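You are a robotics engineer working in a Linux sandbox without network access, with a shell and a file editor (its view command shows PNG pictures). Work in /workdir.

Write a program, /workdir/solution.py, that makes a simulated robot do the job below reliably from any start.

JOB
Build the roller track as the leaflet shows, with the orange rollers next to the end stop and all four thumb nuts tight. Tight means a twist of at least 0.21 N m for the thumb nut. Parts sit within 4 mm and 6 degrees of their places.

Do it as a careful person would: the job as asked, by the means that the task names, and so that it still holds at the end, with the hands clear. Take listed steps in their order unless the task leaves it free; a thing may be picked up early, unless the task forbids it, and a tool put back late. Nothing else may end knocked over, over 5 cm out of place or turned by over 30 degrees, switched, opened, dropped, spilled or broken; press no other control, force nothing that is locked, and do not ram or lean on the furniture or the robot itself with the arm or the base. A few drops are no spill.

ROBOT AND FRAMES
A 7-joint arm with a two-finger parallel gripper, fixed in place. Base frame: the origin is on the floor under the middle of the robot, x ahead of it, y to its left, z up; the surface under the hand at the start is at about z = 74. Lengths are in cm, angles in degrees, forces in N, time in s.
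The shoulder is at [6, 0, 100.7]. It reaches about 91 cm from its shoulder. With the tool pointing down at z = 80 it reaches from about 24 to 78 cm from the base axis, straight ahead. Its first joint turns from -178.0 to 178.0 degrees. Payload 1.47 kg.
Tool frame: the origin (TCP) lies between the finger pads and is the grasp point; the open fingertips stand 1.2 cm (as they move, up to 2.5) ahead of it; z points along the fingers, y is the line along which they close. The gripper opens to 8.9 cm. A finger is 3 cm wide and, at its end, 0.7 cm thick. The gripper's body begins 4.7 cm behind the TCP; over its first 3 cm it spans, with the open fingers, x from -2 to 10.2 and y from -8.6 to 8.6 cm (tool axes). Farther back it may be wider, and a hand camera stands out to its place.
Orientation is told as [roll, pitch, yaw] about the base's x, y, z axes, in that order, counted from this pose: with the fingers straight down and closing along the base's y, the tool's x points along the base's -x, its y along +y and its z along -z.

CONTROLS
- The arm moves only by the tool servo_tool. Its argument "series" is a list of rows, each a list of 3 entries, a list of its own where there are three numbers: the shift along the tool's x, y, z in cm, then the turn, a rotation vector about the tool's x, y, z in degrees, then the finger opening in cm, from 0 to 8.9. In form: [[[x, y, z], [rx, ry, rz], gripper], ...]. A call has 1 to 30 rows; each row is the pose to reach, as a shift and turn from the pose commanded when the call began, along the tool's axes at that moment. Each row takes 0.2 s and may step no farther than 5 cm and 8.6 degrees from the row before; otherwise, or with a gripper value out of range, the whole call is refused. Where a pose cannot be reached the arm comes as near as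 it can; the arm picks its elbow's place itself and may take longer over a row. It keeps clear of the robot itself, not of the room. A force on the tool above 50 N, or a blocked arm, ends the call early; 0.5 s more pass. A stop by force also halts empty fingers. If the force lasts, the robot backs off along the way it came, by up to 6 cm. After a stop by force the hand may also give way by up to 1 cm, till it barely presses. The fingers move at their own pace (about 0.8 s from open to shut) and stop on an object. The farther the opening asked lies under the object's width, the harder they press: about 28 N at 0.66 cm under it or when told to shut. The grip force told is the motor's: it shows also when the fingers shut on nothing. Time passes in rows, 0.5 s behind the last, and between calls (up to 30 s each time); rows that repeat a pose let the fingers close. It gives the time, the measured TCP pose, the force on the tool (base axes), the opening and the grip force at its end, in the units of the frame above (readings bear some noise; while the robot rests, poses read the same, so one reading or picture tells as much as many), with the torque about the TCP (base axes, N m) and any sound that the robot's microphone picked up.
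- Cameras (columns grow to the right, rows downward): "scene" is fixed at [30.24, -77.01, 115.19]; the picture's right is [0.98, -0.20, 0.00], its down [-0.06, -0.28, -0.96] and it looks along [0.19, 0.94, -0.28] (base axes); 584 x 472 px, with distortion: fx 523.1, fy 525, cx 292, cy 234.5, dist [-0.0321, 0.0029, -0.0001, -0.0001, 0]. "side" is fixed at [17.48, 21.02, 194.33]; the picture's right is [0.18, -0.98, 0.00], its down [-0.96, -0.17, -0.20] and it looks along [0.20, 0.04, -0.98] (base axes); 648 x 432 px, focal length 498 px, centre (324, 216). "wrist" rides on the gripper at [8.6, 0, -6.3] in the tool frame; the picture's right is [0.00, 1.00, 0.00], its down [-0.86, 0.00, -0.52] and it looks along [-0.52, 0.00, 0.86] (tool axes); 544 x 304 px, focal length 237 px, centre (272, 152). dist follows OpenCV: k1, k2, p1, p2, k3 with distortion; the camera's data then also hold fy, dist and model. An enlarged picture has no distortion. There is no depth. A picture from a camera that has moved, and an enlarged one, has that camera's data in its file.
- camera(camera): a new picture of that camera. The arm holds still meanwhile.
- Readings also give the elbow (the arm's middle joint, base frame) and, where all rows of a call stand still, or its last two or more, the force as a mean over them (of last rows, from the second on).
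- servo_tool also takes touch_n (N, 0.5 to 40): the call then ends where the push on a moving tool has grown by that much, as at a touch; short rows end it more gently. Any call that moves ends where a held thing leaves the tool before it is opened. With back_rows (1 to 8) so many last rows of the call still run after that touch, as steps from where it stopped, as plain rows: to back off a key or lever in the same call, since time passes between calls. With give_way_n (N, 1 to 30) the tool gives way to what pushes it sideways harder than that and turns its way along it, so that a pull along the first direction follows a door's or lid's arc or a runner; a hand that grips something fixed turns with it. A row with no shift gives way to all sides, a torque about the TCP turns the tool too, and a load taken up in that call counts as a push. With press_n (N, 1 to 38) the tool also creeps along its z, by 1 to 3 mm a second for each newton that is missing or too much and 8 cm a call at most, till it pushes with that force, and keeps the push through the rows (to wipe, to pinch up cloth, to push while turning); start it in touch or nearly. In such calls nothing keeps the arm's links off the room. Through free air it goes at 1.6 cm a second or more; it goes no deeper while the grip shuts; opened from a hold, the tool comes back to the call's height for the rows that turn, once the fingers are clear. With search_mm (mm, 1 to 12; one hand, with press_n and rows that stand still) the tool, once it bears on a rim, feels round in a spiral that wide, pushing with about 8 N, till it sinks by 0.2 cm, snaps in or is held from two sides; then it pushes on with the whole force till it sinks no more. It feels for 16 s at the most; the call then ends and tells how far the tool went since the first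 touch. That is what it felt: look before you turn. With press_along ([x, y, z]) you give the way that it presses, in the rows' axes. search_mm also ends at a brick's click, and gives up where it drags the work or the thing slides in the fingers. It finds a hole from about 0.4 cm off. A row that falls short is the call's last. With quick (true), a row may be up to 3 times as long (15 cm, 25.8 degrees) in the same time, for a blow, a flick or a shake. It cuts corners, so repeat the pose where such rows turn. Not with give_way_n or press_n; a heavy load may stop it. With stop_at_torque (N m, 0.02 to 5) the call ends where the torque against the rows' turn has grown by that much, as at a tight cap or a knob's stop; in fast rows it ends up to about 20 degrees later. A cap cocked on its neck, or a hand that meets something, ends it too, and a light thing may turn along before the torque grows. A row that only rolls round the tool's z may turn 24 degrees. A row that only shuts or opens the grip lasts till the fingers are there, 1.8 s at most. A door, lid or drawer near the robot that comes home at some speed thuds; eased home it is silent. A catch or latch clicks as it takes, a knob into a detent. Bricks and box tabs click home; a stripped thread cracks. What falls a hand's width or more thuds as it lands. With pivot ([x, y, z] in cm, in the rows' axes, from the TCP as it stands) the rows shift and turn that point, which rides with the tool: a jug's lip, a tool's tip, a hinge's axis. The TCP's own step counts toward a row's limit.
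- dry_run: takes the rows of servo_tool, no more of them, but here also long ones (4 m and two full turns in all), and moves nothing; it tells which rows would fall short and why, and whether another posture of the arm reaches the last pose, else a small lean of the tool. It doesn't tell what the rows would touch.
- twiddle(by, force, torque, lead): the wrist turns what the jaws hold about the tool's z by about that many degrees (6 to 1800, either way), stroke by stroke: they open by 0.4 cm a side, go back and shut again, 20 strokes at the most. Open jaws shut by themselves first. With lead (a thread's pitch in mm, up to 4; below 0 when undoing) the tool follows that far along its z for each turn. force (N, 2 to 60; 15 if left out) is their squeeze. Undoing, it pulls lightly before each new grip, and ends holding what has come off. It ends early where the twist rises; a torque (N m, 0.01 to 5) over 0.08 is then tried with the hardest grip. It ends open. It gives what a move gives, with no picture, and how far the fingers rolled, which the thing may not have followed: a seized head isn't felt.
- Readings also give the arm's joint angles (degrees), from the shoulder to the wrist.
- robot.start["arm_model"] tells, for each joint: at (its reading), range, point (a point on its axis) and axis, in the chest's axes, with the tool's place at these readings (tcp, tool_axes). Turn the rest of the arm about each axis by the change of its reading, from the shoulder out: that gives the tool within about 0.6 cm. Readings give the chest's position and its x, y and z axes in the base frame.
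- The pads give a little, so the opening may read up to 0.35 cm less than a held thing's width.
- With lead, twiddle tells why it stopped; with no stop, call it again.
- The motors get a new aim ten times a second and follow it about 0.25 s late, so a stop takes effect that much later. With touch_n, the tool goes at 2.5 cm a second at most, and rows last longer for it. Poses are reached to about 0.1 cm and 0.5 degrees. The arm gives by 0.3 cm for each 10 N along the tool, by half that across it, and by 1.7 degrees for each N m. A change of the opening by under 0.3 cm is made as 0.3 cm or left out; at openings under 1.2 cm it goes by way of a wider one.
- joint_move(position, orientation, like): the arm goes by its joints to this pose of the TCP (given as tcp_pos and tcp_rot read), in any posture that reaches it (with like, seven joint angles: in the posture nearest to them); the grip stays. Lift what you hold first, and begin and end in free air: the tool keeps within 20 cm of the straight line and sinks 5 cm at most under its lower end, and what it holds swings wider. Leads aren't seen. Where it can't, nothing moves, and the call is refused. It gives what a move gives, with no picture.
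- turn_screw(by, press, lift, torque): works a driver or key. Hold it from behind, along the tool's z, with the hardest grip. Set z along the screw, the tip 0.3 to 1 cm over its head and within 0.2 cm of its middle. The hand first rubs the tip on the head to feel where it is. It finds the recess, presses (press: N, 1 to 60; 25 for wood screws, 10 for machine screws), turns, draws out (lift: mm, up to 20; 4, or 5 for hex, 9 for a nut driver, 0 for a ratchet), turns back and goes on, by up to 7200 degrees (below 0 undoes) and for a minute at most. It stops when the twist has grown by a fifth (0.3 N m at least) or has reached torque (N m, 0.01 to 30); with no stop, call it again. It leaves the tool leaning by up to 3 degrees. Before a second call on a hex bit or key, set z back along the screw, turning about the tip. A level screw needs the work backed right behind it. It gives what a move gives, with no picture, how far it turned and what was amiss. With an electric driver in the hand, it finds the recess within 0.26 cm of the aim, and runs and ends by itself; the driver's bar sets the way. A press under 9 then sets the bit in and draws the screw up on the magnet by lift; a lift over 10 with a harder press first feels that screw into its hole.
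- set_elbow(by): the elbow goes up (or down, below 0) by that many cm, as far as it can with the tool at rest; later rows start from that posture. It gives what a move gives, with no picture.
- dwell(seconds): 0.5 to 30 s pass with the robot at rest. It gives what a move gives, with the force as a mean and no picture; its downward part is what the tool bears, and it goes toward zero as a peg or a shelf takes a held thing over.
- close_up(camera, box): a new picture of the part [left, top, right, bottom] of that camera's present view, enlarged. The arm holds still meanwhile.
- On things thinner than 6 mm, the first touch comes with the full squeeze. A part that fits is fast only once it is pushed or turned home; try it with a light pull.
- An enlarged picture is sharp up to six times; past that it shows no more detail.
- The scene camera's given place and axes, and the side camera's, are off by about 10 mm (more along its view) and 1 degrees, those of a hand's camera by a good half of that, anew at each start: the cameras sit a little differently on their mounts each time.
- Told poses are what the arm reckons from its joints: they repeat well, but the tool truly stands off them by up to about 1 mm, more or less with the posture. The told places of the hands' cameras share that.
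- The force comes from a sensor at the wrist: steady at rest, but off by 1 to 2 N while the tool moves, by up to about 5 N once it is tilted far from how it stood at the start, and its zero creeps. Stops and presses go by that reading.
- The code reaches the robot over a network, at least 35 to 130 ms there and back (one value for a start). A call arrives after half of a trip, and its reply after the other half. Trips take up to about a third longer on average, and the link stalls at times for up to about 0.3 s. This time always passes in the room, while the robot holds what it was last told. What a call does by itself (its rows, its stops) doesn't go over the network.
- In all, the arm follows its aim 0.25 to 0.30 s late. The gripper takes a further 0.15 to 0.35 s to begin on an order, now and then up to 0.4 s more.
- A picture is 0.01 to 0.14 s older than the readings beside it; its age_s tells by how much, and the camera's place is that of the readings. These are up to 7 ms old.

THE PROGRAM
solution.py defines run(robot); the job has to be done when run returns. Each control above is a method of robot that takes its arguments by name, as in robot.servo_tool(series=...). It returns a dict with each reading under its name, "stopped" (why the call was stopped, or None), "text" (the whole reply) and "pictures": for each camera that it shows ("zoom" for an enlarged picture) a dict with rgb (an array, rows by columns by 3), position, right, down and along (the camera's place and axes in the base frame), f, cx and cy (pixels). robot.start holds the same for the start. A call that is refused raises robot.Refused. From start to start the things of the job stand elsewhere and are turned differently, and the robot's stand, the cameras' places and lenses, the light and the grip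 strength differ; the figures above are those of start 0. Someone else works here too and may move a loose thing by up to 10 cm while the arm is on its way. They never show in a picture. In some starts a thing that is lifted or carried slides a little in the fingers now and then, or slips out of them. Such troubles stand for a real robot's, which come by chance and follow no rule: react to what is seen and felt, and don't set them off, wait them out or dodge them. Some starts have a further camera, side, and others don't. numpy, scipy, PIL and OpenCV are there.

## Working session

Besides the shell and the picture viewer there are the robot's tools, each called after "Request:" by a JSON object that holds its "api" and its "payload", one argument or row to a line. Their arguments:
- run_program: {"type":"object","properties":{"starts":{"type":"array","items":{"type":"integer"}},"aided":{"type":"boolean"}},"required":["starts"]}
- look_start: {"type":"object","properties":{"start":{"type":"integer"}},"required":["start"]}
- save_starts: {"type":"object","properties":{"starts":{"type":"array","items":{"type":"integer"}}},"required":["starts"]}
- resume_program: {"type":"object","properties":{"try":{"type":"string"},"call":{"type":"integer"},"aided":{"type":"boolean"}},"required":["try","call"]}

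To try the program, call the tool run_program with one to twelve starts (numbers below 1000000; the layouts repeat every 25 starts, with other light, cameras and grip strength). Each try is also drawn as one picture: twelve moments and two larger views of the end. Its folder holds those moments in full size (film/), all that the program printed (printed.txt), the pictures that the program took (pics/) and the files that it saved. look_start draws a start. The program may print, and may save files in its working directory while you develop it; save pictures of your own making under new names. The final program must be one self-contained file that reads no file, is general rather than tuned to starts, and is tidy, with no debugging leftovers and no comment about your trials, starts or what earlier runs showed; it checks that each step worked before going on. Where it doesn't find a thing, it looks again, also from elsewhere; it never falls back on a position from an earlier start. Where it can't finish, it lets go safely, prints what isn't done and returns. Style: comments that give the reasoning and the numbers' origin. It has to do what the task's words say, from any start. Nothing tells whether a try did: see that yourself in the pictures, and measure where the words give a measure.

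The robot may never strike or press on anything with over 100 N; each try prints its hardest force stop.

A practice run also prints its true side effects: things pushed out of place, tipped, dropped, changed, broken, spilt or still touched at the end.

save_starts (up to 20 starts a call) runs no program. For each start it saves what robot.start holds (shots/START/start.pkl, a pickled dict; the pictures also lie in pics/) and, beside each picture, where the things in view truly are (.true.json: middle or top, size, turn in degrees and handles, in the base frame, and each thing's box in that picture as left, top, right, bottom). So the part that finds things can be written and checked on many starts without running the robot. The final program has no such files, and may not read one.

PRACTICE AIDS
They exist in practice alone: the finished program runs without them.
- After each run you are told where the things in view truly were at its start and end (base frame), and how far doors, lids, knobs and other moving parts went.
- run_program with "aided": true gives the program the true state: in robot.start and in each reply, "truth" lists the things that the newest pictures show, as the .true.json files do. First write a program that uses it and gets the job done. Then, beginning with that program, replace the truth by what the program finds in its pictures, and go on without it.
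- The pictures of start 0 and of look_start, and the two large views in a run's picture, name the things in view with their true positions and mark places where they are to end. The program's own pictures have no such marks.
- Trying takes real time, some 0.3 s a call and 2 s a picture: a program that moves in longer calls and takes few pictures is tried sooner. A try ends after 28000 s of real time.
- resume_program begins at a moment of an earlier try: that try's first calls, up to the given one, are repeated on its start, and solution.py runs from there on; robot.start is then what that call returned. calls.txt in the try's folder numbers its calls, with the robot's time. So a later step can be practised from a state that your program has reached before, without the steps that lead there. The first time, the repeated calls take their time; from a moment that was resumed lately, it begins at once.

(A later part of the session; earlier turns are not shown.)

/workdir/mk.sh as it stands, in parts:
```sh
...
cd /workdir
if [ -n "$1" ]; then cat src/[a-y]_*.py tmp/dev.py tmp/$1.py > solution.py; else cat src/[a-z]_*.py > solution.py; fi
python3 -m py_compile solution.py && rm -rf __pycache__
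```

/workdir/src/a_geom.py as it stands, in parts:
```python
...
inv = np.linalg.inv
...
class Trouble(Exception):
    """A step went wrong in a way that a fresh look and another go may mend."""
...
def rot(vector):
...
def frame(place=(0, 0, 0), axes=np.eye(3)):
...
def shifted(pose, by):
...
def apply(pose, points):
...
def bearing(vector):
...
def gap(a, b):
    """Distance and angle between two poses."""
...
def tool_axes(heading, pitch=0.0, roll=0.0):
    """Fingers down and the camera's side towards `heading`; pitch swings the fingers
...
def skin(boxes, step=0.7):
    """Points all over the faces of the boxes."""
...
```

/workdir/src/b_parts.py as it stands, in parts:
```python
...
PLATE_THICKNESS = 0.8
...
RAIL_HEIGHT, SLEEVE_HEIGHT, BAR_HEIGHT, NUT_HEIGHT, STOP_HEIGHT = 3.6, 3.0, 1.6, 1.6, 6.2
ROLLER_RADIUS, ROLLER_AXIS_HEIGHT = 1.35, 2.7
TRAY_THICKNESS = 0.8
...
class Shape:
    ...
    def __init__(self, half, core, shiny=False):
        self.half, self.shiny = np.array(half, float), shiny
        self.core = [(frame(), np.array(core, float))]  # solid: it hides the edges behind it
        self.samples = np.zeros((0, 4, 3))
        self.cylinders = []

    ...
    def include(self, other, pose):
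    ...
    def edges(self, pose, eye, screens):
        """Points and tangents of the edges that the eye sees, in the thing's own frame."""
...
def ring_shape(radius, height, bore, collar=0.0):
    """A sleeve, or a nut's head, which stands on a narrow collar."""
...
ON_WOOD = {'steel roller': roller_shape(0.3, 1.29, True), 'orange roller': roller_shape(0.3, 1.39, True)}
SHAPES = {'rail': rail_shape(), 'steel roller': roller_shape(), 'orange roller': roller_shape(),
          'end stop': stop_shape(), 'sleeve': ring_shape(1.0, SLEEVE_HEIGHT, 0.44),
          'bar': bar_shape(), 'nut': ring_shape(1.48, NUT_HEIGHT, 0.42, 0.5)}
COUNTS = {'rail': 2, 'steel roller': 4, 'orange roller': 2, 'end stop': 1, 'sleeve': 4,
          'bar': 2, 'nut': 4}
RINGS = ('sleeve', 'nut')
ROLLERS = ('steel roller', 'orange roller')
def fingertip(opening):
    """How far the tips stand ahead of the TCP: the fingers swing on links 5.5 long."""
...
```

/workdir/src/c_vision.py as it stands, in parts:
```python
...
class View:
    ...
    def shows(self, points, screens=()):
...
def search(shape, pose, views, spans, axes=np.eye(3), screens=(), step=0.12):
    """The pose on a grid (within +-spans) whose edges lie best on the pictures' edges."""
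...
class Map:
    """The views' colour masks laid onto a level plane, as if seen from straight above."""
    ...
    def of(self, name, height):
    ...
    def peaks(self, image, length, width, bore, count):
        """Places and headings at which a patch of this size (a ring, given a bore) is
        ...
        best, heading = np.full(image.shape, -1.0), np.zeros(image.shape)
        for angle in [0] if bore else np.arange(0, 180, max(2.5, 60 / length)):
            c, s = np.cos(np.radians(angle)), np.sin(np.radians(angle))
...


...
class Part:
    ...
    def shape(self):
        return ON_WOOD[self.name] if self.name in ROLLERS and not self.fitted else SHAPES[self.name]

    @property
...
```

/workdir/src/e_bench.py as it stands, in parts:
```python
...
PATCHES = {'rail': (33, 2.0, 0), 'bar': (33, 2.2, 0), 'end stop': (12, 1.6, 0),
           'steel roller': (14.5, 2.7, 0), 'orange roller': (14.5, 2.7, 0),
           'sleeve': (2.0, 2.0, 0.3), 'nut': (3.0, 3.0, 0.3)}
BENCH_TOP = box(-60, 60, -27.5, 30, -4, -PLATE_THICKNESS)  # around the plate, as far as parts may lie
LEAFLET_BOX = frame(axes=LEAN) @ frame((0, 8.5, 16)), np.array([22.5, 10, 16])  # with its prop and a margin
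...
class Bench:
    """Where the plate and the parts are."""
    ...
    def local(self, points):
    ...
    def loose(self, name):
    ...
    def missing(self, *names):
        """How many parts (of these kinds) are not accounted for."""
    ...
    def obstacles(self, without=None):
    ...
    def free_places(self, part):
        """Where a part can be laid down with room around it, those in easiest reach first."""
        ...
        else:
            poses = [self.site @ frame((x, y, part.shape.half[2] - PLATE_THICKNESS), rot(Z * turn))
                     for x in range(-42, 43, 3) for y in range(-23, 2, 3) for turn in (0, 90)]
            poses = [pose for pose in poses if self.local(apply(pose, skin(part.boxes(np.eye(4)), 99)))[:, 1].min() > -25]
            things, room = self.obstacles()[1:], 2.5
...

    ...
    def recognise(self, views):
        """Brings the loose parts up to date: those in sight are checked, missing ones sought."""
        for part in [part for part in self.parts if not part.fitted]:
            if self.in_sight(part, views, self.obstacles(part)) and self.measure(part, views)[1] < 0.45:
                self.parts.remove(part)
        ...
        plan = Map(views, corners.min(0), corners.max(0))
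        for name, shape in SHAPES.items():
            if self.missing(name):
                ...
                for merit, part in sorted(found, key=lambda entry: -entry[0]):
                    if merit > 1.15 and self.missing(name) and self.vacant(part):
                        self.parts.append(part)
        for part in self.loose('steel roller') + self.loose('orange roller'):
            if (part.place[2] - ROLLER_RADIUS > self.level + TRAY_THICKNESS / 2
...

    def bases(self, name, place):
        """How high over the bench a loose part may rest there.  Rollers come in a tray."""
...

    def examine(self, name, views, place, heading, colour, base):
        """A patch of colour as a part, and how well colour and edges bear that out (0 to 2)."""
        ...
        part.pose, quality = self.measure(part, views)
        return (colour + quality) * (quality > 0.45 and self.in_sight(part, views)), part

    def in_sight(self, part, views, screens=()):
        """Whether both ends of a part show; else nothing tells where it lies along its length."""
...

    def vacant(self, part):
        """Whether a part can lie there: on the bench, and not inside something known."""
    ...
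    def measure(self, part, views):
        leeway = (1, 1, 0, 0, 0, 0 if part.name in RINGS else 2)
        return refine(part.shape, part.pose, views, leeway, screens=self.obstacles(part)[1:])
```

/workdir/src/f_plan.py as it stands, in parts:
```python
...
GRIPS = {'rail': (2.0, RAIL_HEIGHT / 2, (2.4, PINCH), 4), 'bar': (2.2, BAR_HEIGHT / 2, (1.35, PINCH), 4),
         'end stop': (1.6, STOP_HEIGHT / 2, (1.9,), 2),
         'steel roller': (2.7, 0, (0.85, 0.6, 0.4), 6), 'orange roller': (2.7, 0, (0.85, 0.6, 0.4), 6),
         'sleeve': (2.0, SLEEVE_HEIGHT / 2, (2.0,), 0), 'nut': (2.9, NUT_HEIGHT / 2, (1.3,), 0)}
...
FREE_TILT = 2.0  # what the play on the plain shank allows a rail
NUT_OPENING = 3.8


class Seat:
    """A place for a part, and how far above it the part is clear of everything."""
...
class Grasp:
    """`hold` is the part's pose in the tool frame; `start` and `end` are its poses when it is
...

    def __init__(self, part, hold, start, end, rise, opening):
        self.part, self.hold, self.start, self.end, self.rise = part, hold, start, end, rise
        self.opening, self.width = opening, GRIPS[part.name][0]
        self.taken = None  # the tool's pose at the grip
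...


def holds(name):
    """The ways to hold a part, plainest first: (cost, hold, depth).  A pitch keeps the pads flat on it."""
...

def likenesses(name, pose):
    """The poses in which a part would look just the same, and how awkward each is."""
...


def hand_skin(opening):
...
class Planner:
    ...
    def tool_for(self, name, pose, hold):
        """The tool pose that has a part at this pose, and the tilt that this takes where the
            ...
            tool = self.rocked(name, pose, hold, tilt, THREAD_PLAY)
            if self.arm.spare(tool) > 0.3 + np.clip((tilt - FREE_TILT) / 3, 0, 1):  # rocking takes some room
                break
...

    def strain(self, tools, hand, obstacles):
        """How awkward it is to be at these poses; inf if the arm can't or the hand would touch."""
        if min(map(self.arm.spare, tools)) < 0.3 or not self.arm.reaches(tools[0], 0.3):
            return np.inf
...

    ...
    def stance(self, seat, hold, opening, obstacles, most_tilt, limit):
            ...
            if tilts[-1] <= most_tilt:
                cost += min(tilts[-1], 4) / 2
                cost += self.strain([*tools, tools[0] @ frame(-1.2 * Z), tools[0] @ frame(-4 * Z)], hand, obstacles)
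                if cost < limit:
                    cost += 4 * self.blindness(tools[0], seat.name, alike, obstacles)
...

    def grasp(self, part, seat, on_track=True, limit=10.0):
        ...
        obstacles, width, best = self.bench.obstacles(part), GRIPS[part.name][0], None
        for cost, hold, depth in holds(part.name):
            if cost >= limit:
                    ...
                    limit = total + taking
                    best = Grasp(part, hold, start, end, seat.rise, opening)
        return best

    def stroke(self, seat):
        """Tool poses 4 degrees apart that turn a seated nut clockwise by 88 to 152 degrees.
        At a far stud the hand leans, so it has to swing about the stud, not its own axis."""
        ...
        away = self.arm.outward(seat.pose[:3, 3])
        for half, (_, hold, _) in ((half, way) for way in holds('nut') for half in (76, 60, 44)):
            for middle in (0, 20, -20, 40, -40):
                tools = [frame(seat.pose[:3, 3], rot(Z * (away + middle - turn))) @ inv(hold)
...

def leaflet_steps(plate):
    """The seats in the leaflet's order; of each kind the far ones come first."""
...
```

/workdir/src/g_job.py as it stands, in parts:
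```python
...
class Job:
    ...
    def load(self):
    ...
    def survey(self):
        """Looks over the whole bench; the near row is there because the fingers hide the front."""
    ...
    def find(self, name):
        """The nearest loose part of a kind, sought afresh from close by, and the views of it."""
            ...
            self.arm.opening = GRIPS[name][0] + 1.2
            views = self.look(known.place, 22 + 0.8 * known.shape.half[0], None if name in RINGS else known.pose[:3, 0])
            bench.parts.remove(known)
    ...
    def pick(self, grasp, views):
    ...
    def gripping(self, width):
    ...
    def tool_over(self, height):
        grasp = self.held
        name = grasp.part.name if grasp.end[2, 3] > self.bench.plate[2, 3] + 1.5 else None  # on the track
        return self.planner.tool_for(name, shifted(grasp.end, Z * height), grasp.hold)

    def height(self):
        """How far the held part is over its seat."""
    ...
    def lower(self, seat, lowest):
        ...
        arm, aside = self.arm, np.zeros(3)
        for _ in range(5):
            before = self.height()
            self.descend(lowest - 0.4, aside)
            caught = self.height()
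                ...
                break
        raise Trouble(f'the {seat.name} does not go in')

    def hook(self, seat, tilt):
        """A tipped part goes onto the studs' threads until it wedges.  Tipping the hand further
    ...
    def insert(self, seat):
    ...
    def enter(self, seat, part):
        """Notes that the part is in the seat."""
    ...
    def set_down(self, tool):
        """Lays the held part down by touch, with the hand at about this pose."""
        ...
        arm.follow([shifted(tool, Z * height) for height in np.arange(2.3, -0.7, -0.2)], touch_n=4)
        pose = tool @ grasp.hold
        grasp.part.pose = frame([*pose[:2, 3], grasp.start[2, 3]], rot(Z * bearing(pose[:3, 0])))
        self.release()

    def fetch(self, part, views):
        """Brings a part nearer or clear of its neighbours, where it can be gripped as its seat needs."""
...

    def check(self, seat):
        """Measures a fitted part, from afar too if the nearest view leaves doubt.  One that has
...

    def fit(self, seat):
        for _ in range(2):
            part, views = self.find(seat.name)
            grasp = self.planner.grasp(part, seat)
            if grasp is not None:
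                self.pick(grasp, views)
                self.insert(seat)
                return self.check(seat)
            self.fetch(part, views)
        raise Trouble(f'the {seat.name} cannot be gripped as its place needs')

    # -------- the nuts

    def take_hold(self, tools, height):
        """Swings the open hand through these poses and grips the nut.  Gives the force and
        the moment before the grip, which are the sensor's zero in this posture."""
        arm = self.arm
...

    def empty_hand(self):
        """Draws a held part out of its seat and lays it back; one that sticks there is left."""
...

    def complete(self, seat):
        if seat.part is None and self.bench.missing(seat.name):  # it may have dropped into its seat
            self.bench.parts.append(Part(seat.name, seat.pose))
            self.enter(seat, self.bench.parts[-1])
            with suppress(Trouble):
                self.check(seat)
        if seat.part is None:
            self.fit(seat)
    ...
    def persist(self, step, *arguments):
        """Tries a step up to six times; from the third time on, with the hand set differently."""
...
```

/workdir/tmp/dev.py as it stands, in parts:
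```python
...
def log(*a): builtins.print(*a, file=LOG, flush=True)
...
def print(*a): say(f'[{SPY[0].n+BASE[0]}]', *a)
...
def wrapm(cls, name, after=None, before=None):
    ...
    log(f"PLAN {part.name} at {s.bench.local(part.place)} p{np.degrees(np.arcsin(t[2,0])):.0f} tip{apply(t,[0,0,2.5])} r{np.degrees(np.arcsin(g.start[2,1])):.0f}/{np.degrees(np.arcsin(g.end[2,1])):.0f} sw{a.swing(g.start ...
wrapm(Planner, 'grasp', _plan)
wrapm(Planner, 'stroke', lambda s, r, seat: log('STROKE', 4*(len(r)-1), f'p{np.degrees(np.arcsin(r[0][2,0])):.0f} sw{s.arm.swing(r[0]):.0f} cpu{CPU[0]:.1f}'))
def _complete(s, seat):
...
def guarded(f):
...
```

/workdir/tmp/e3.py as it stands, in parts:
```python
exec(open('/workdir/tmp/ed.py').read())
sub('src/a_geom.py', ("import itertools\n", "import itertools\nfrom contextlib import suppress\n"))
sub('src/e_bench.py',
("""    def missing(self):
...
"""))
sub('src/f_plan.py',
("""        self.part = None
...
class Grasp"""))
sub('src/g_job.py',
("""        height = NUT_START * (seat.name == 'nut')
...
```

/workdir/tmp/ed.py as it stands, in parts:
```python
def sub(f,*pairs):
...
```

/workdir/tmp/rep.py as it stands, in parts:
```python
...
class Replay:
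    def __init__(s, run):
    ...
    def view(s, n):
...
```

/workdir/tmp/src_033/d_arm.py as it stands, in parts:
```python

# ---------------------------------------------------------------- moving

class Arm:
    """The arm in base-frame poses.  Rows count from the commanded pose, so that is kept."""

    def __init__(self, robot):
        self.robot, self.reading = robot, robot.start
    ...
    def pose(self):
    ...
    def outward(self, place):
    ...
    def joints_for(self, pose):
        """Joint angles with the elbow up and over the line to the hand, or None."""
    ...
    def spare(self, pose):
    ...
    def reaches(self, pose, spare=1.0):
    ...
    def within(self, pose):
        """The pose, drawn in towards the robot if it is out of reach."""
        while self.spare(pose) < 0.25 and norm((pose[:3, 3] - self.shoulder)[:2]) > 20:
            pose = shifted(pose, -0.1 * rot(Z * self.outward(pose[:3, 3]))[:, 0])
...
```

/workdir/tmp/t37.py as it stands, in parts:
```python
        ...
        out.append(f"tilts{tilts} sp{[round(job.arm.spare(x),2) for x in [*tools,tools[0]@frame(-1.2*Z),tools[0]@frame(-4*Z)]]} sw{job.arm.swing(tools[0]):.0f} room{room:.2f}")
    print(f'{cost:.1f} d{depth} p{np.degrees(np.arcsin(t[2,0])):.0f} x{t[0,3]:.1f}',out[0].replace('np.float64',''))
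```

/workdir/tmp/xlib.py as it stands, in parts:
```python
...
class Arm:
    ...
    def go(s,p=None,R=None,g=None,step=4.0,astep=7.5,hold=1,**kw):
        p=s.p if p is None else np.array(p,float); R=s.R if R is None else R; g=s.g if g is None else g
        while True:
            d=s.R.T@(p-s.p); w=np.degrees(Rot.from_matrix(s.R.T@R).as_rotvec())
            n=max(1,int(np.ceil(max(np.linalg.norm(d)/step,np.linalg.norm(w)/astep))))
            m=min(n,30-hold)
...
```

```bash
cd /workdir && cat > tmp/e4.py <<'EOF'
exec(open('/workdir/tmp/ed.py').read())
sub('src/e_bench.py',("self.measure(part, views)[1] < 0.45:","self.measure(part, views)[1] < 0.35:"),
("(quality > 0.45 and self.in_sight(part, views))","(quality > 0.35 and self.in_sight(part, views))"),
("merit > 1.15","merit > 1.05"))
sub('src/d_arm.py',("self.spare(pose) < 0.25 and","self.spare(pose) < LEAST_SPARE and"),
("# ---------------------------------------------------------------- moving\n\n","# ---------------------------------------------------------------- moving\n\nLEAST_SPARE = 0.3  # of the arm's reach; stretched further, it no longer follows its rows\n\n\n"))
sub('src/f_plan.py',
("self.arm.spare(tool) > 0.3 + np.clip","self.arm.spare(tool) > LEAST_SPARE + np.clip"),
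("if min(map(self.arm.spare, tools)) < 0.3 or not self.arm.reaches(tools[0], 0.3):","if min(map(self.arm.spare, tools)) < LEAST_SPARE or not self.arm.reaches(tools[0], LEAST_SPARE):"),
("""                cost += min(tilts[-1], 4) / 2
                cost += self.strain([*tools, tools[0] @ frame(-1.2 * Z), tools[0] @ frame(-4 * Z)], hand, obstacles)
""","""                backs = [tools[0] @ frame(-back * Z) for back in (1.2, 4)]
                if most_tilt:  # once it is off a fitted part, the hand may draw in
                    backs[1] = self.arm.within(backs[1])
                cost += min(tilts[-1], 4) / 2 + self.strain([*tools, *backs], hand, obstacles)
"""),
("""    def __init__(self, part, hold, start, end, rise, opening):
        self.part, self.hold, self.start, self.end, self.rise = part, hold, start, end, rise
""","""    def __init__(self, part, seat, hold, start, end, opening):
        self.part, self.seat, self.hold, self.start, self.end = part, seat, hold, start, end
"""),
("Grasp(part, hold, start, end, seat.rise, opening)","Grasp(part, seat, hold, start, end, opening)"))
sub('src/g_job.py',
("""        for _ in range(5):
            before = self.height()
            self.descend""","""        while True:
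            before = self.height()
            self.descend"""),
("""                break
        raise Trouble(f'the {seat.name} does not go in')
""","""                raise Trouble(f'the {seat.name} does not go in')
"""),
("""        name = grasp.part.name if grasp.end[2, 3] > self.bench.plate[2, 3] + 1.5 else None  # on the track
""","""        name = grasp.part.name if grasp.seat in self.bench.seats else None  # only studs let it rock
"""),
("""        if seat.part is None and self.bench.missing(seat.name):  # it may have dropped into its seat
            self.bench.parts.append(Part(seat.name, seat.pose))
            self.enter(seat, self.bench.parts[-1])
            with suppress(Trouble):
                self.check(seat)
""",""))
between('src/g_job.py','    def empty_hand','    def complete','''    def at_seat(self, margin):
        """Whether the held part is in its seat on the track, or at most this far from clear of it."""
        grasp = self.held
        return (grasp.seat in self.bench.seats
                and gap(self.arm.pose @ grasp.hold, grasp.end)[0] < grasp.seat.rise + margin)

    def withdraw(self):
        """Draws the held part out of its seat.  Tells whether it came."""
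        while self.at_seat(1) and self.height() < self.held.seat.rise:
            before = self.height()
            self.arm.follow([self.tool_over(before + 0.3 * k)[0] for k in range(1, 9)], give_way_n=4)
            self.arm.aim = self.arm.pose
            if self.height() < before + 0.5:
                return False
        return self.gripping(self.held.width)

    def empty_hand(self):
        """Lays a held part back.  One that stays behind at its seat may be in all the same."""
        arm, grasp = self.arm, self.held
        if grasp is not None and self.gripping(grasp.width) and self.withdraw():
            return self.set_down(grasp.taken)
        left_at_seat, self.held = grasp is not None and self.at_seat(2), None
        if left_at_seat:
            self.enter(grasp.seat, grasp.part)
        elif grasp is not None:
            self.bench.parts.remove(grasp.part)
        arm.let_go(max(arm.opening, arm.width + 0.6))
        if left_at_seat:
            with suppress(Trouble):
                self.check(grasp.seat)

''')
EOF
python3 tmp/e4.py; cat > tmp/t45.py <<'EOF'
exec(open('/workdir/tmp/rep.py').read())
import sys
r=Replay('033_start30'); out=[]
for px,py in [(x,y) for x in (56,58.5,61,63.5,66,68.5,70,71.5,73.6,75) for y in (-16,-5,7)][int(sys.argv[1])::2]:
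    job=r.job(r.states[0][1]); b=job.bench; P=job.planner
    d=np.array([px,py,0])-b.plate[:3,3]*[1,1,0]; b.plate=b.site=shifted(b.plate,d); b.leaflet=shifted(b.leaflet,d); b.parts=[]; b.grooves=[]; b.seats=leaflet_steps(b.plate); line=''
    for seat in b.seats:
        part=Part(seat.name,frame((px-22,py,b.level+SHAPES[seat.name].half[2]+.8*(seat.name in ROLLERS)),rot(Z*80))); b.parts.append(part)
        g=P.grasp(part,seat)
        line+='X' if g is None else ('h' if P.tool_for(seat.name,shifted(g.end,Z*(seat.rise-1)),g.hold)[1]>3 else '.')
        job.enter(seat,part)
        if seat.name=='nut':
            try: line+=str((len(P.stroke(seat))-1)*4//30)
            except Trouble: line+='S'
    print(px,py,line,flush=True)
EOF
(python3 tmp/t45.py 0 > tmp/o1.txt 2>&1 &  python3 tmp/t45.py 1 > tmp/o2.txt 2>&1; wait); cat tmp/o1.txt tmp/o2.txt | sort -n
```

```text
56 -16 ................5.5.5.5
56 -5 ................5.5.5.5
56 7 ................5.5.5.5
58.5 -16 ................5.5.5.5
58.5 -5 ................5.5.5.5
58.5 7 ................5.5.5.5
61 -16 ................5.5.5.5
61 -5 ................5.5.5.5
61 7 ................5.5.5.5
63.5 -16 ................5.4.5.5
63.5 -5 ................5.5.5.5
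63.5 7 ................5.5.5.5
66 -16 ................5.2.5.5
66 -5 ................5.4.5.5
66 7 ................4.5.5.5
68.5 -16 ................5.2.5.5
68.5 -5 ................4.2.5.5
68.5 7 ................2.4.5.5
70 -16 h............h..2.2.5.5
70 -5 h............h..4.2.5.5
70 7 h............h..2.4.5.5
71.5 -16 h............h..2.2.5.5
71.5 -5 h............h..2.2.5.5
71.5 7 h............h..2.2.5.5
73.6 -16 h............h..2.S.5.5
73.6 -5 h............h..2.2.5.5
73.6 7 h............h..2.2.5.5
75 -16 h............h..2.S.5.5
75 -5 h............h..2.2.5.5
75 7 h............h..S.2.5.5
```

```bash
cd /workdir && python3 - <<'EOF'
import glob,pickle,numpy as np
seen={}
for f in sorted(glob.glob('/workdir/runs/029_*/state_*.pkl')):
    k=f.split('/')[3]
    if k not in seen:
        d=pickle.load(open(f,'rb')); seen[k]=1; print(k[4:],d['plate'][:3,3].round(1),end='; ')
EOF
cat > tmp/t46.py <<'EOF'
exec(open('/workdir/tmp/rep.py').read())
r=Replay('033_start30')
for px,py in [(73.6,-16),(75,-16)]:
    job=r.job(r.states[0][1]); b=job.bench; P=job.planner
    d=np.array([px,py,0])-b.plate[:3,3]*[1,1,0]; b.plate=b.site=shifted(b.plate,d); b.leaflet=shifted(b.leaflet,d); b.parts=[]; b.grooves=[]; b.seats=leaflet_steps(b.plate)
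    for seat in b.seats[:17]:
        b.parts.append(Part(seat.name,seat.pose)); job.enter(seat,b.parts[-1])
    obs=b.obstacles(seat.part); hand=hand_skin(NUT_OPENING); away=job.arm.outward(seat.pose[:3,3]); print()
    for c,hold,_ in holds('nut'):
        line=''
        for t in range(-180,180,6):
            tool=frame(seat.pose[:3, 3], rot(Z * (away + t))) @ inv(hold); T=[tool, shifted(tool, Z), shifted(tool, Z) @ frame(-3 * Z)]
            line+='r' if min(map(job.arm.spare,T))<.3 else 'j' if not job.arm.reaches(tool,.3) else '.' if P.strain(T,hand,obs)<2.5 else 'c'
        print(f'{np.degrees(np.arcsin(inv(hold)[2,0])):4.0f}',line)
EOF
python3 tmp/t46.py
```

```text
start0 [51.3 31.4 74.8]; start1 [68.5 -4.  74.8]; start10 [58.5  5.9 74.8]; start11 [ 58.5 -14.   74.8]; start2 [68.5 -9.1 74.8]; start3 [73.5  6.1 74.8]; start4 [ 68.5 -14.   74.8]; start5 [63.6 -9.1 74.8]; start6 [68.5  1.  74.8]; start7 [51.4 31.5 74.8]; start8 [63.6  0.9 74.8]; start9 [63.5 -8.9 74.8]; 
  -0 rrrrrrrrrrrrrrrrrrrrrrrrrrrrrrrrrrrrrrrrrrrrrrrrrrrrrrrrrrrr
  -5 rrrrrrrrrrrrrrrrrrrrrrrrrrrrrrrrrrrrrrrrrrrrrrrrrrrrrrrrrrrr
   5 rrrrrrrrrrrrrrrrrrrrrrrrrrrrrrrrrrrrrrrrrrrrrrrrrrrrrrrrrrrr
 -10 rrrrrrrrrrrrrrrrrrrrrrrrrrrrrrrrrrrrrrrrrrrrrrrrrrrrrrrrrrrr
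  10 rrrrrrrrrrrrrrrrrrrrrrrrrrrrrrrrrrrrrrrrrrrrrrrrrrrrrrrrrrrr
 -15 rrrrrrrrrrrrrrrrrrrrrrrrrrrrrrrrrrrrrrrrrrrrrrrrrrrrrrrrrrrr
  15 rrrrrrrrrrrrrrrrrrrrrrrrrrrrrrrrrrrrrrrrrrrrrrrrrrrrrrrrrrrr
 -20 rrrrrrrrrrrrrrrrrrrrrrrrrrrrrrrrrrrrrrrrrrrrrrrrrrrrrrrrrrrr
  20 rrrrrrrrrrrrrrrrrrrrrrrrrrrrrrrrrrrrrrrrrrrrrrrrrrrrrrrrrrrr
 -25 jjjrrrrrrrrrrrrrrrrrrrrrrrrrrrrrrrrrrrrrrrrrrrrrrrrrrrrrrrjj
  25 rrrrrrrrrrrrrrrrrrrrrrrrrrrr.....rrrrrrrrrrrrrrrrrrrrrrrrrrr
 -30 jjjjjjrrrrrrrrrrrrrrrrrrrrrrrrrrrrrrrrrrrrrrrrrrrrrrrrrjjjjj
  30 rrrrrrrrrrrrrrrrrrrrrrrrr...........rrrrrrrrrrrrrrrrrrrrrrrr
 -35 jjjjjjjrrrrrrrrrrrrrrrrrrrrrrrrrrrrrrrrrrrrrrrrrrrrrrrjjjjjj
  35 rrrrrrrrrrrrrrrrrrrrrrrr.............rrrrrrrrrrrrrrrrrrrrrrr
 -40 jjjjjjj.rrrrrrrrrrrrrrrrrrrrrrrrrrrrrrrrrrrrrrrrrrrrr.jjjjjj
  40 rrrrrrrrrrrrrrrrrrrrrrr....jjjjjjj....rrrrrrrrrrrrrrrrrrrrrr

  -0 rrrrrrrrrrrrrrrrrrrrrrrrrrrrrrrrrrrrrrrrrrrrrrrrrrrrrrrrrrrr
  -5 rrrrrrrrrrrrrrrrrrrrrrrrrrrrrrrrrrrrrrrrrrrrrrrrrrrrrrrrrrrr
   5 rrrrrrrrrrrrrrrrrrrrrrrrrrrrrrrrrrrrrrrrrrrrrrrrrrrrrrrrrrrr
 -10 rrrrrrrrrrrrrrrrrrrrrrrrrrrrrrrrrrrrrrrrrrrrrrrrrrrrrrrrrrrr
  10 rrrrrrrrrrrrrrrrrrrrrrrrrrrrrrrrrrrrrrrrrrrrrrrrrrrrrrrrrrrr
 -15 rrrrrrrrrrrrrrrrrrrrrrrrrrrrrrrrrrrrrrrrrrrrrrrrrrrrrrrrrrrr
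  15 rrrrrrrrrrrrrrrrrrrrrrrrrrrrrrrrrrrrrrrrrrrrrrrrrrrrrrrrrrrr
 -20 rrrrrrrrrrrrrrrrrrrrrrrrrrrrrrrrrrrrrrrrrrrrrrrrrrrrrrrrrrrr
  20 rrrrrrrrrrrrrrrrrrrrrrrrrrrrrrrrrrrrrrrrrrrrrrrrrrrrrrrrrrrr
 -25 rrrrrrrrrrrrrrrrrrrrrrrrrrrrrrrrrrrrrrrrrrrrrrrrrrrrrrrrrrrr
  25 rrrrrrrrrrrrrrrrrrrrrrrrrrrrrrrrrrrrrrrrrrrrrrrrrrrrrrrrrrrr
 -30 jjjjrrrrrrrrrrrrrrrrrrrrrrrrrrrrrrrrrrrrrrrrrrrrrrrrrrrrrjjj
  30 rrrrrrrrrrrrrrrrrrrrrrrrrrr.......rrrrrrrrrrrrrrrrrrrrrrrrrr
 -35 jjjjjjrrrrrrrrrrrrrrrrrrrrrrrrrrrrrrrrrrrrrrrrrrrrrrrrrjjjjj
  35 rrrrrrrrrrrrrrrrrrrrrrrrr...........rrrrrrrrrrrrrrrrrrrrrrrr
 -40 jjjjjjjrrrrrrrrrrrrrrrrrrrrrrrrrrrrrrrrrrrrrrrrrrrrrrrjjjjjj
  40 rrrrrrrrrrrrrrrrrrrrrrrr....jjjjj....rrrrrrrrrrrrrrrrrrrrrrr
```

```bash
cd /workdir && cat > tmp/e5.py <<'EOF'
exec(open('/workdir/tmp/ed.py').read())
sub('src/b_parts.py',("""COUNTS = {""","""TOPPLED_NUT = ring_shape(1.48, NUT_HEIGHT, 0.42, 0.5)  # shows its bright collar as well
TOPPLED_NUT.include(ring_shape(0.79, 0.5, 0.42), frame(-0.55 * Z))
COUNTS = {"""))
sub('src/c_vision.py',("""        return ON_WOOD[self.name] if self.name in ROLLERS and not self.fitted else SHAPES[self.name]
""","""        if self.name in ROLLERS and not self.fitted:
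            return ON_WOOD[self.name]
        return TOPPLED_NUT if self.name == 'nut' and not self.upright else SHAPES[self.name]

    @property
    def upright(self):
        return self.pose[2, 2] > 0.5

    @property
    def round(self):
        \"\"\"Whether it looks the same from all sides.\"\"\"
        return self.name in RINGS and abs(self.pose[2, 2]) > 0.5

    @property
    def posture(self):
        \"\"\"Its axes with the heading taken out, and the height of its middle as it rests so.\"\"\"
        axes = rot(Z * (90 - bearing(self.pose[:3, 1]))) @ self.pose[:3, :3]
        return frame(Z * (abs(axes[2]) @ self.shape.half), axes)
"""),
("max(2.5, 60 / length)","max(2.5, 40 / max(length, width))"))
sub('src/e_bench.py',
("""BENCH_TOP = ""","""# A ring that slips from the fingers may topple: by what angle, and the patch that it then shows.
TOPPLED = {'sleeve': [(90, (3.0, 2.0, 0))],
           'nut': [(180, (3.0, 3.0, 0.8)), (90, (1.2, 2.9, 0)), (-90, (1.2, 2.9, 0))]}
BENCH_TOP = """),
("""            poses = [self.site @ frame((x, y, part.shape.half[2] - PLATE_THICKNESS), rot(Z * turn))
                     for x in range(-42, 43, 3) for y in range(-23, 2, 3) for turn in (0, 90)]
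""","""            poses = [self.site @ frame((x, y, -PLATE_THICKNESS), rot(Z * turn)) @ part.posture
                     for x in range(-42, 43, 3) for y in range(-23, 2, 3)
                     for turn in range(0, 180 if part.upright else 360, 90)]
"""),
("0 if part.name in RINGS else 2)","0 if part.round else 2)"))
between('src/e_bench.py',"        for name, shape in SHAPES.items():","        for part in self.loose('steel","""        for name in filter(self.missing, SHAPES):
            found = [(colour + self.examine(part, views), part) for colour, part in self.candidates(name, plan)]
            for merit, part in sorted(found, key=lambda entry: -entry[0]):
                if merit > 1.05 and self.missing(name) and self.vacant(part):  # true parts reach 1.2
                    self.parts.append(part)
""")
between('src/e_bench.py',"    def examine","    def in_sight",'''    def candidates(self, name, plan):
        """The patches that have a part's colour and size: how well (0 to 1), and the part there."""
        for angle, patch in [(0, PATCHES[name]), *TOPPLED.get(name, ())]:
            posture = Part(name, frame(axes=rot(Y * angle))).posture
            outline = TRAY_THICKNESS + ROLLER_RADIUS if name in ROLLERS else posture[2, 3] * (1 if angle % 180 else 2)
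            for place, heading, colour in plan.peaks(plan.of(name, self.level + outline), *patch, COUNTS[name] + 6):
                for base in self.bases(name, place):
                    yield colour, Part(name, frame([*place, self.level + base], rot(Z * heading)) @ posture)

    def examine(self, part, views):
        """Fits a candidate's edges.  Tells the share that was found, or 0 if it can't be the part."""
        if not self.vacant(part):
            return 0
        spans = (0.6, 0.6, 0, 0, 0, 0 if part.round else 15) if part.name in RINGS else (1.5, 0.9, 0, 0, 0, 3)
        part.pose = search(part.shape, part.pose, views, spans, rot(Z * (bearing(part.pose[:3, 1]) - 90)), step=0.15)
        part.pose, quality = self.measure(part, views)
        return quality * (quality > 0.35 and self.in_sight(part, views))

''')
sub('src/f_plan.py',
("""NUT_OPENING = 3.8
""","""NUT_OPENING = 3.8
QUARTER_TURNS = ((54, -36), (-36, 54))  # the hand's pitch before and after; at -39 the camera meets the bench
TIP_GAP = 0.2  # between the bench and fingertips that go as deep as they can
"""),
("""def likenesses(""",'''def toppled_holds(part):
    """The same for a toppled ring, which is only carried: from straight above."""
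    tcp = Z * (TIP_GAP + fingertip(GRIPS[part.name][0]))
    return [(0, inv(frame(tcp, tool_axes(heading))) @ part.posture, 0) for heading in (0, 180)]


def likenesses('''),
("in holds(part.name):","in holds(part.name) if part.upright else toppled_holds(part):"),
("""    def stroke(self, seat):
        \"\"\"Tool poses 4 degrees apart that turn a seated nut clockwise by 88 to 152 degrees.""",'''    def quarter_turn(self, part, pose):
        """The best grasp for turning a ring that lies like this a quarter turn towards upright,
        on the spot and about the line between the pads; or None."""
        obstacles, width, best, limit = self.bench.obstacles(part), GRIPS[part.name][0], None, 8.0
        hand, shut = hand_skin(width + 1.2), hand_skin(width)
        for (_, start), pitches in itertools.product(likenesses(part.name, pose), QUARTER_TURNS):
            before, after = (tool_axes(bearing(start[:3, 1]) - 90, pitch) for pitch in pitches)
            turn = after @ before.T
            axes = turn @ start[:3, :3]
            if abs(start[2, 1]) > 0.1 or (part.name == 'nut' and axes[2, 2] < start[2, 2]):
                continue
            heights = abs(np.array([start[2, :3], axes[2]])) @ part.shape.half
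            end = frame(start[:3, 3] + Z * (heights[1] - heights[0]), axes)
            # The TCP's place follows from the fingertips just clearing the bench both times.
            rises = TIP_GAP - heights - [(shut @ tool[2]).min() for tool in (before, after)]
            hold = inv(frame(start[:3, 3] + np.linalg.solve([Z, turn[2], before[:, 1]], [*rises, 0]), before)) @ start
            cost = sum(self.strain([tool, tool @ frame(-4 * Z)], hand, obstacles)
                       for tool in (start @ inv(hold), end @ inv(hold)))
            if cost < limit:
                limit, best = cost, Grasp(part, Seat(part.name, end, 2.0), hold, start, end, width + 1.2)
        return best

    def errand(self, part):
        """A grasp that leaves a part nearer, clear of its neighbours or nearer to upright."""
        grasp = None if part.upright else self.quarter_turn(part, part.pose)
        places = (pose for pose in self.bench.free_places(part) if part.upright or self.quarter_turn(part, pose))
        grasps = (self.grasp(part, Seat(part.name, pose, 2.0), on_track=False, limit=14) for pose in places)
        return grasp or next(filter(None, itertools.islice(grasps, 6)), None)

    def stroke(self, seat):
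        """Tool poses 4 degrees apart that turn a seated nut clockwise by up to 152 degrees.'''),
("""        for half, (_, hold, _) in ((half, way) for way in holds('nut') for half in (76, 60, 44)):
            for middle in (0, 20, -20, 40, -40):""","""        for halves, (_, hold, _) in itertools.product(((76, 60, 44), (28, 16)), holds('nut')):
            for half, middle in itertools.product(halves, (0, 20, -20, 40, -40)):"""))
sub('src/g_job.py',("""        pose = tool @ grasp.hold
        grasp.part.pose = frame([*pose[:2, 3], grasp.start[2, 3]], rot(Z * bearing(pose[:3, 0])))
""","""        grasp.part.pose = arm.pose @ grasp.hold
"""),
("None if name in RINGS else known.pose[:3, 0])","None if name in RINGS else known.pose[:3, 0])"))
between('src/g_job.py',"    def fetch","    def check","")
between('src/g_job.py',"    def fit(","    # -------- the nuts",'''    def fit(self, seat):
        """Fits a part.  One that can't be gripped as its seat needs is first laid better."""
        for _ in range(6):  # a nut on its head may need two moves and two quarter turns
            part, views = self.find(seat.name)
            grasp = self.planner.grasp(part, seat) if part.upright else None
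            grasp = grasp or self.planner.errand(part)
            if grasp is None:
                break
            self.pick(grasp, views)
            if grasp.seat is seat:
                self.insert(seat)
                return self.check(seat)
            self.set_down(grasp.end @ inv(grasp.hold))
        raise Trouble(f'the {seat.name} cannot be gripped as its place needs')

''')
EOF
python3 tmp/e5.py; cat > tmp/t47.py <<'EOF'
exec(open('/workdir/tmp/rep.py').read())
r=Replay('033_start36'); job=r.job(672); b=job.bench
ex=Bench.examine
for tag,V in (('survey',[r.view(k) for k in [k for k in sorted(r.pics) if k<=672][-24:]]),('near',r.after(678,4))):
    b.parts=[p for p in b.parts if p.fitted]
    corners = apply(b.site, skin([BENCH_TOP], 999)); plan = Map(V, corners.min(0), corners.max(0)); t=time.time()
    F=[(c,b.examine(p,V),p) for c,p in b.candidates('nut',plan)]
    print(tag,time.time()-t,[(round(c,2),round(q,2),round(p.pose[2,2]),b.local(p.place)[:2].round(1).tolist()) for c,q,p in F if q].__repr__().replace('np.float64',''))
    b.recognise(V); print([(b.local(p.place),p.pose[2,2]) for p in b.loose('nut')])
part=[p for p in b.loose('nut') if not p.upright][0]; t=time.time()
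g=job.planner.errand(part); print(time.time()-t)
print(g.start.round(2),g.end.round(2),(g.start@inv(g.hold)).round(2),g.hold.round(2),sep='\n')
print(job.arm.joints_for(g.start@inv(g.hold)),job.arm.joints_for(g.end@inv(g.hold)))
EOF
python3 tmp/t47.py
```

```text
survey 24.02116632461548 [((0.94), (0.95), 1, [6.9, -15.9]), ((0.59), (0.61), 1, [2.5, -17.8]), ((0.79), (0.92), -1, [2.5, -17.8]), ((0.52), (0.42), 0, [-14.1, 7.1]), ((0.52), (0.47), 0, [1.9, -17.8]), ((0.51), (0.41), 0, [3.1, -17.8]), ((0.52), (0.38), 0, [2.6, -17.8]), ((0.51), (0.44), 0, [2.5, -17.2])]
[(array([  6.94, -15.94,   0.  ]), np.float64(1.0)), (array([  2.5 , -17.81,   0.  ]), np.float64(-1.0))]
near 3.224123954772949 [((1.0), (0.99), 1, [6.9, -15.9]), ((0.72), (0.72), 1, [2.5, -17.8]), ((0.65), (0.39), 1, [-10.7, -3.1]), ((0.97), (0.94), -1, [2.5, -17.8]), ((0.92), (0.45), -1, [7.0, -15.9]), ((0.49), (0.37), -1, [-11.8, -2.6]), ((0.86), (0.38), 0, [-4.9, -2.8]), ((0.6), (0.38), 0, [2.6, -17.0]), ((0.53), (0.4), 0, [3.0, -18.1])]
[(array([  6.93, -15.92,   0.  ]), np.float64(1.0)), (array([  2.48, -17.79,   0.  ]), np.float64(-1.0))]
0.754549503326416
[[ -0.     1.     0.    40.72]
 [  1.     0.     0.   -16.45]
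 [ -0.     0.    -1.    74.84]
 [  0.     0.     0.     1.  ]]
[[ -0.     1.     0.    40.72]
 [  0.     0.    -1.   -16.45]
 [ -1.     0.    -0.    75.52]
 [  0.     0.     0.     1.  ]]
[[  0.    -1.    -0.    40.72]
 [ -0.81  -0.     0.59 -17.92]
 [ -0.59   0.    -0.81  77.18]
 [  0.     0.     0.     1.  ]]
[[-0.81 -0.    0.59  0.19]
 [ 0.   -1.   -0.    0.  ]
 [ 0.59 -0.    0.81  2.76]
 [ 0.    0.    0.    1.  ]]
[-42.61  22.76   1.87 124.52  29.59  61.5   28.21] [  0.98  17.11   2.2  144.3  -74.54  57.64 157.91]
```

```bash
cd /workdir && python3 - <<'EOF'
exec(open('/workdir/tmp/ed.py').read())
sub('src/b_parts.py',("""        self.half, self.shiny = np.array(half, float), shiny
""","""        self.half, self.shiny = np.array(half, float), shiny
        self.enough = 0.35 if shiny else 0.48  # share of edges; even from afar a true part shows 0.1 more
"""))
sub('src/e_bench.py',("self.measure(part, views)[1] < 0.35:","self.measure(part, views)[1] < part.shape.enough:"),
("(quality > 0.35 and self.in_sight(part, views))","(quality > part.shape.enough and self.in_sight(part, views))"))
sub('tmp/dev.py',("wrapm(Planner, 'grasp', _plan)","wrapm(Planner, 'grasp', _plan)\nwrapm(Planner, 'errand', lambda s, g, part: log('ERRAND', part.name, g and (g.start[2,2].round(1), g.end[2,2].round(1), s.bench.local(g.start[:3,3]), s.bench.local(g.end[:3,3])), f'cpu{CPU[0]:.1f}'))"))
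EOF
cat > tmp/x1.py <<'EOF'
def run(robot):
    job = load(robot, '/workdir/runs/033_start36/state_672.pkl')
    def go():
        job.bench.parts = [p for p in job.bench.parts if p.fitted]
        job.survey()
        for seat in job.bench.seats[-2:]: job.persist(job.complete, seat)
    guarded(go)
EOF
./mk.sh x1
```

```text
(no output)
```

Request:
{"api": "resume_program", "payload": {
  "try": "033_start36",
  "call": 672,
  "aided": true
}}

```text
start 36: the program ran to its end; ended at 2323 s after 401 calls; force stops 0; side effects: none; picture: runs/034_start36/film.png
truly, at the start (base frame, cm): slotted side rail middle [55.1, 8.0, 75.8], turned -3.0 degrees; guide bar middle [51.8, 20.1, 74.8], turned 0.0 degrees; slotted side rail middle [59.5, 14.6, 75.8], turned 6.0 degrees; guide bar middle [61.8, 29.7, 74.8], turned 173.0 degrees; steel roller middle [45.3, -45.3, 76.2], turned 0.0 degrees; steel roller middle [55.6, -48.7, 76.2], turned 0.0 degrees; steel roller middle [60.7, -50.3, 76.2], turned 0.0 degrees; steel roller middle [71.0, -53.7, 76.2], turned 0.0 degrees; brake roller middle [50.4, -47.0, 76.2], turned 0.0 degrees; brake roller middle [65.8, -52.0, 76.2], turned 0.0 degrees; spacer sleeve middle [36.4, -19.9, 75.5], turned 122.0 degrees; spacer sleeve middle [37.6, -14.7, 75.5], turned -85.0 degrees; spacer sleeve middle [60.3, -34.7, 75.5], turned 44.0 degrees; spacer sleeve middle [33.7, -38.1, 75.5], turned 56.0 degrees; end stop middle [37.3, -31.9, 77.1], turned -86.0 degrees; thumb nut middle [42.8, -2.2, 74.8], turned 21.0 degrees
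truly, at the end (base frame, cm): slotted side rail middle [67.1, -13.9, 76.6], turned -90.0 degrees; guide bar middle [67.0, -14.0, 82.2], turned -90.0 degrees; slotted side rail middle [49.9, -14.0, 76.6], turned -90.0 degrees; guide bar middle [50.0, -14.1, 82.2], turned 90.0 degrees; steel roller middle [58.6, -2.5, 77.5], turned -90.0 degrees; steel roller middle [58.6, -7.1, 77.5], turned -90.0 degrees; steel roller middle [58.5, -11.7, 77.5], turned -90.0 degrees; steel roller middle [58.6, -16.3, 77.5], turned -90.0 degrees; brake roller middle [58.5, -20.9, 77.5], turned -90.0 degrees; brake roller middle [58.5, -25.4, 77.5], turned -90.0 degrees; spacer sleeve middle [67.0, -29.0, 79.9], turned 142.0 degrees; spacer sleeve middle [67.0, 1.0, 79.9], turned -56.0 degrees; spacer sleeve middle [50.0, -29.0, 79.9], turned 95.0 degrees; spacer sleeve middle [50.1, 1.0, 79.9], turned 112.0 degrees; end stop middle [58.5, -29.0, 77.9], turned -90.0 degrees; thumb nut middle [67.0, 1.0, 83.8], turned 20.0 degrees
[722] Trouble: the nut is not in the fingers
[774] Trouble: the nut is not in the fingers
```

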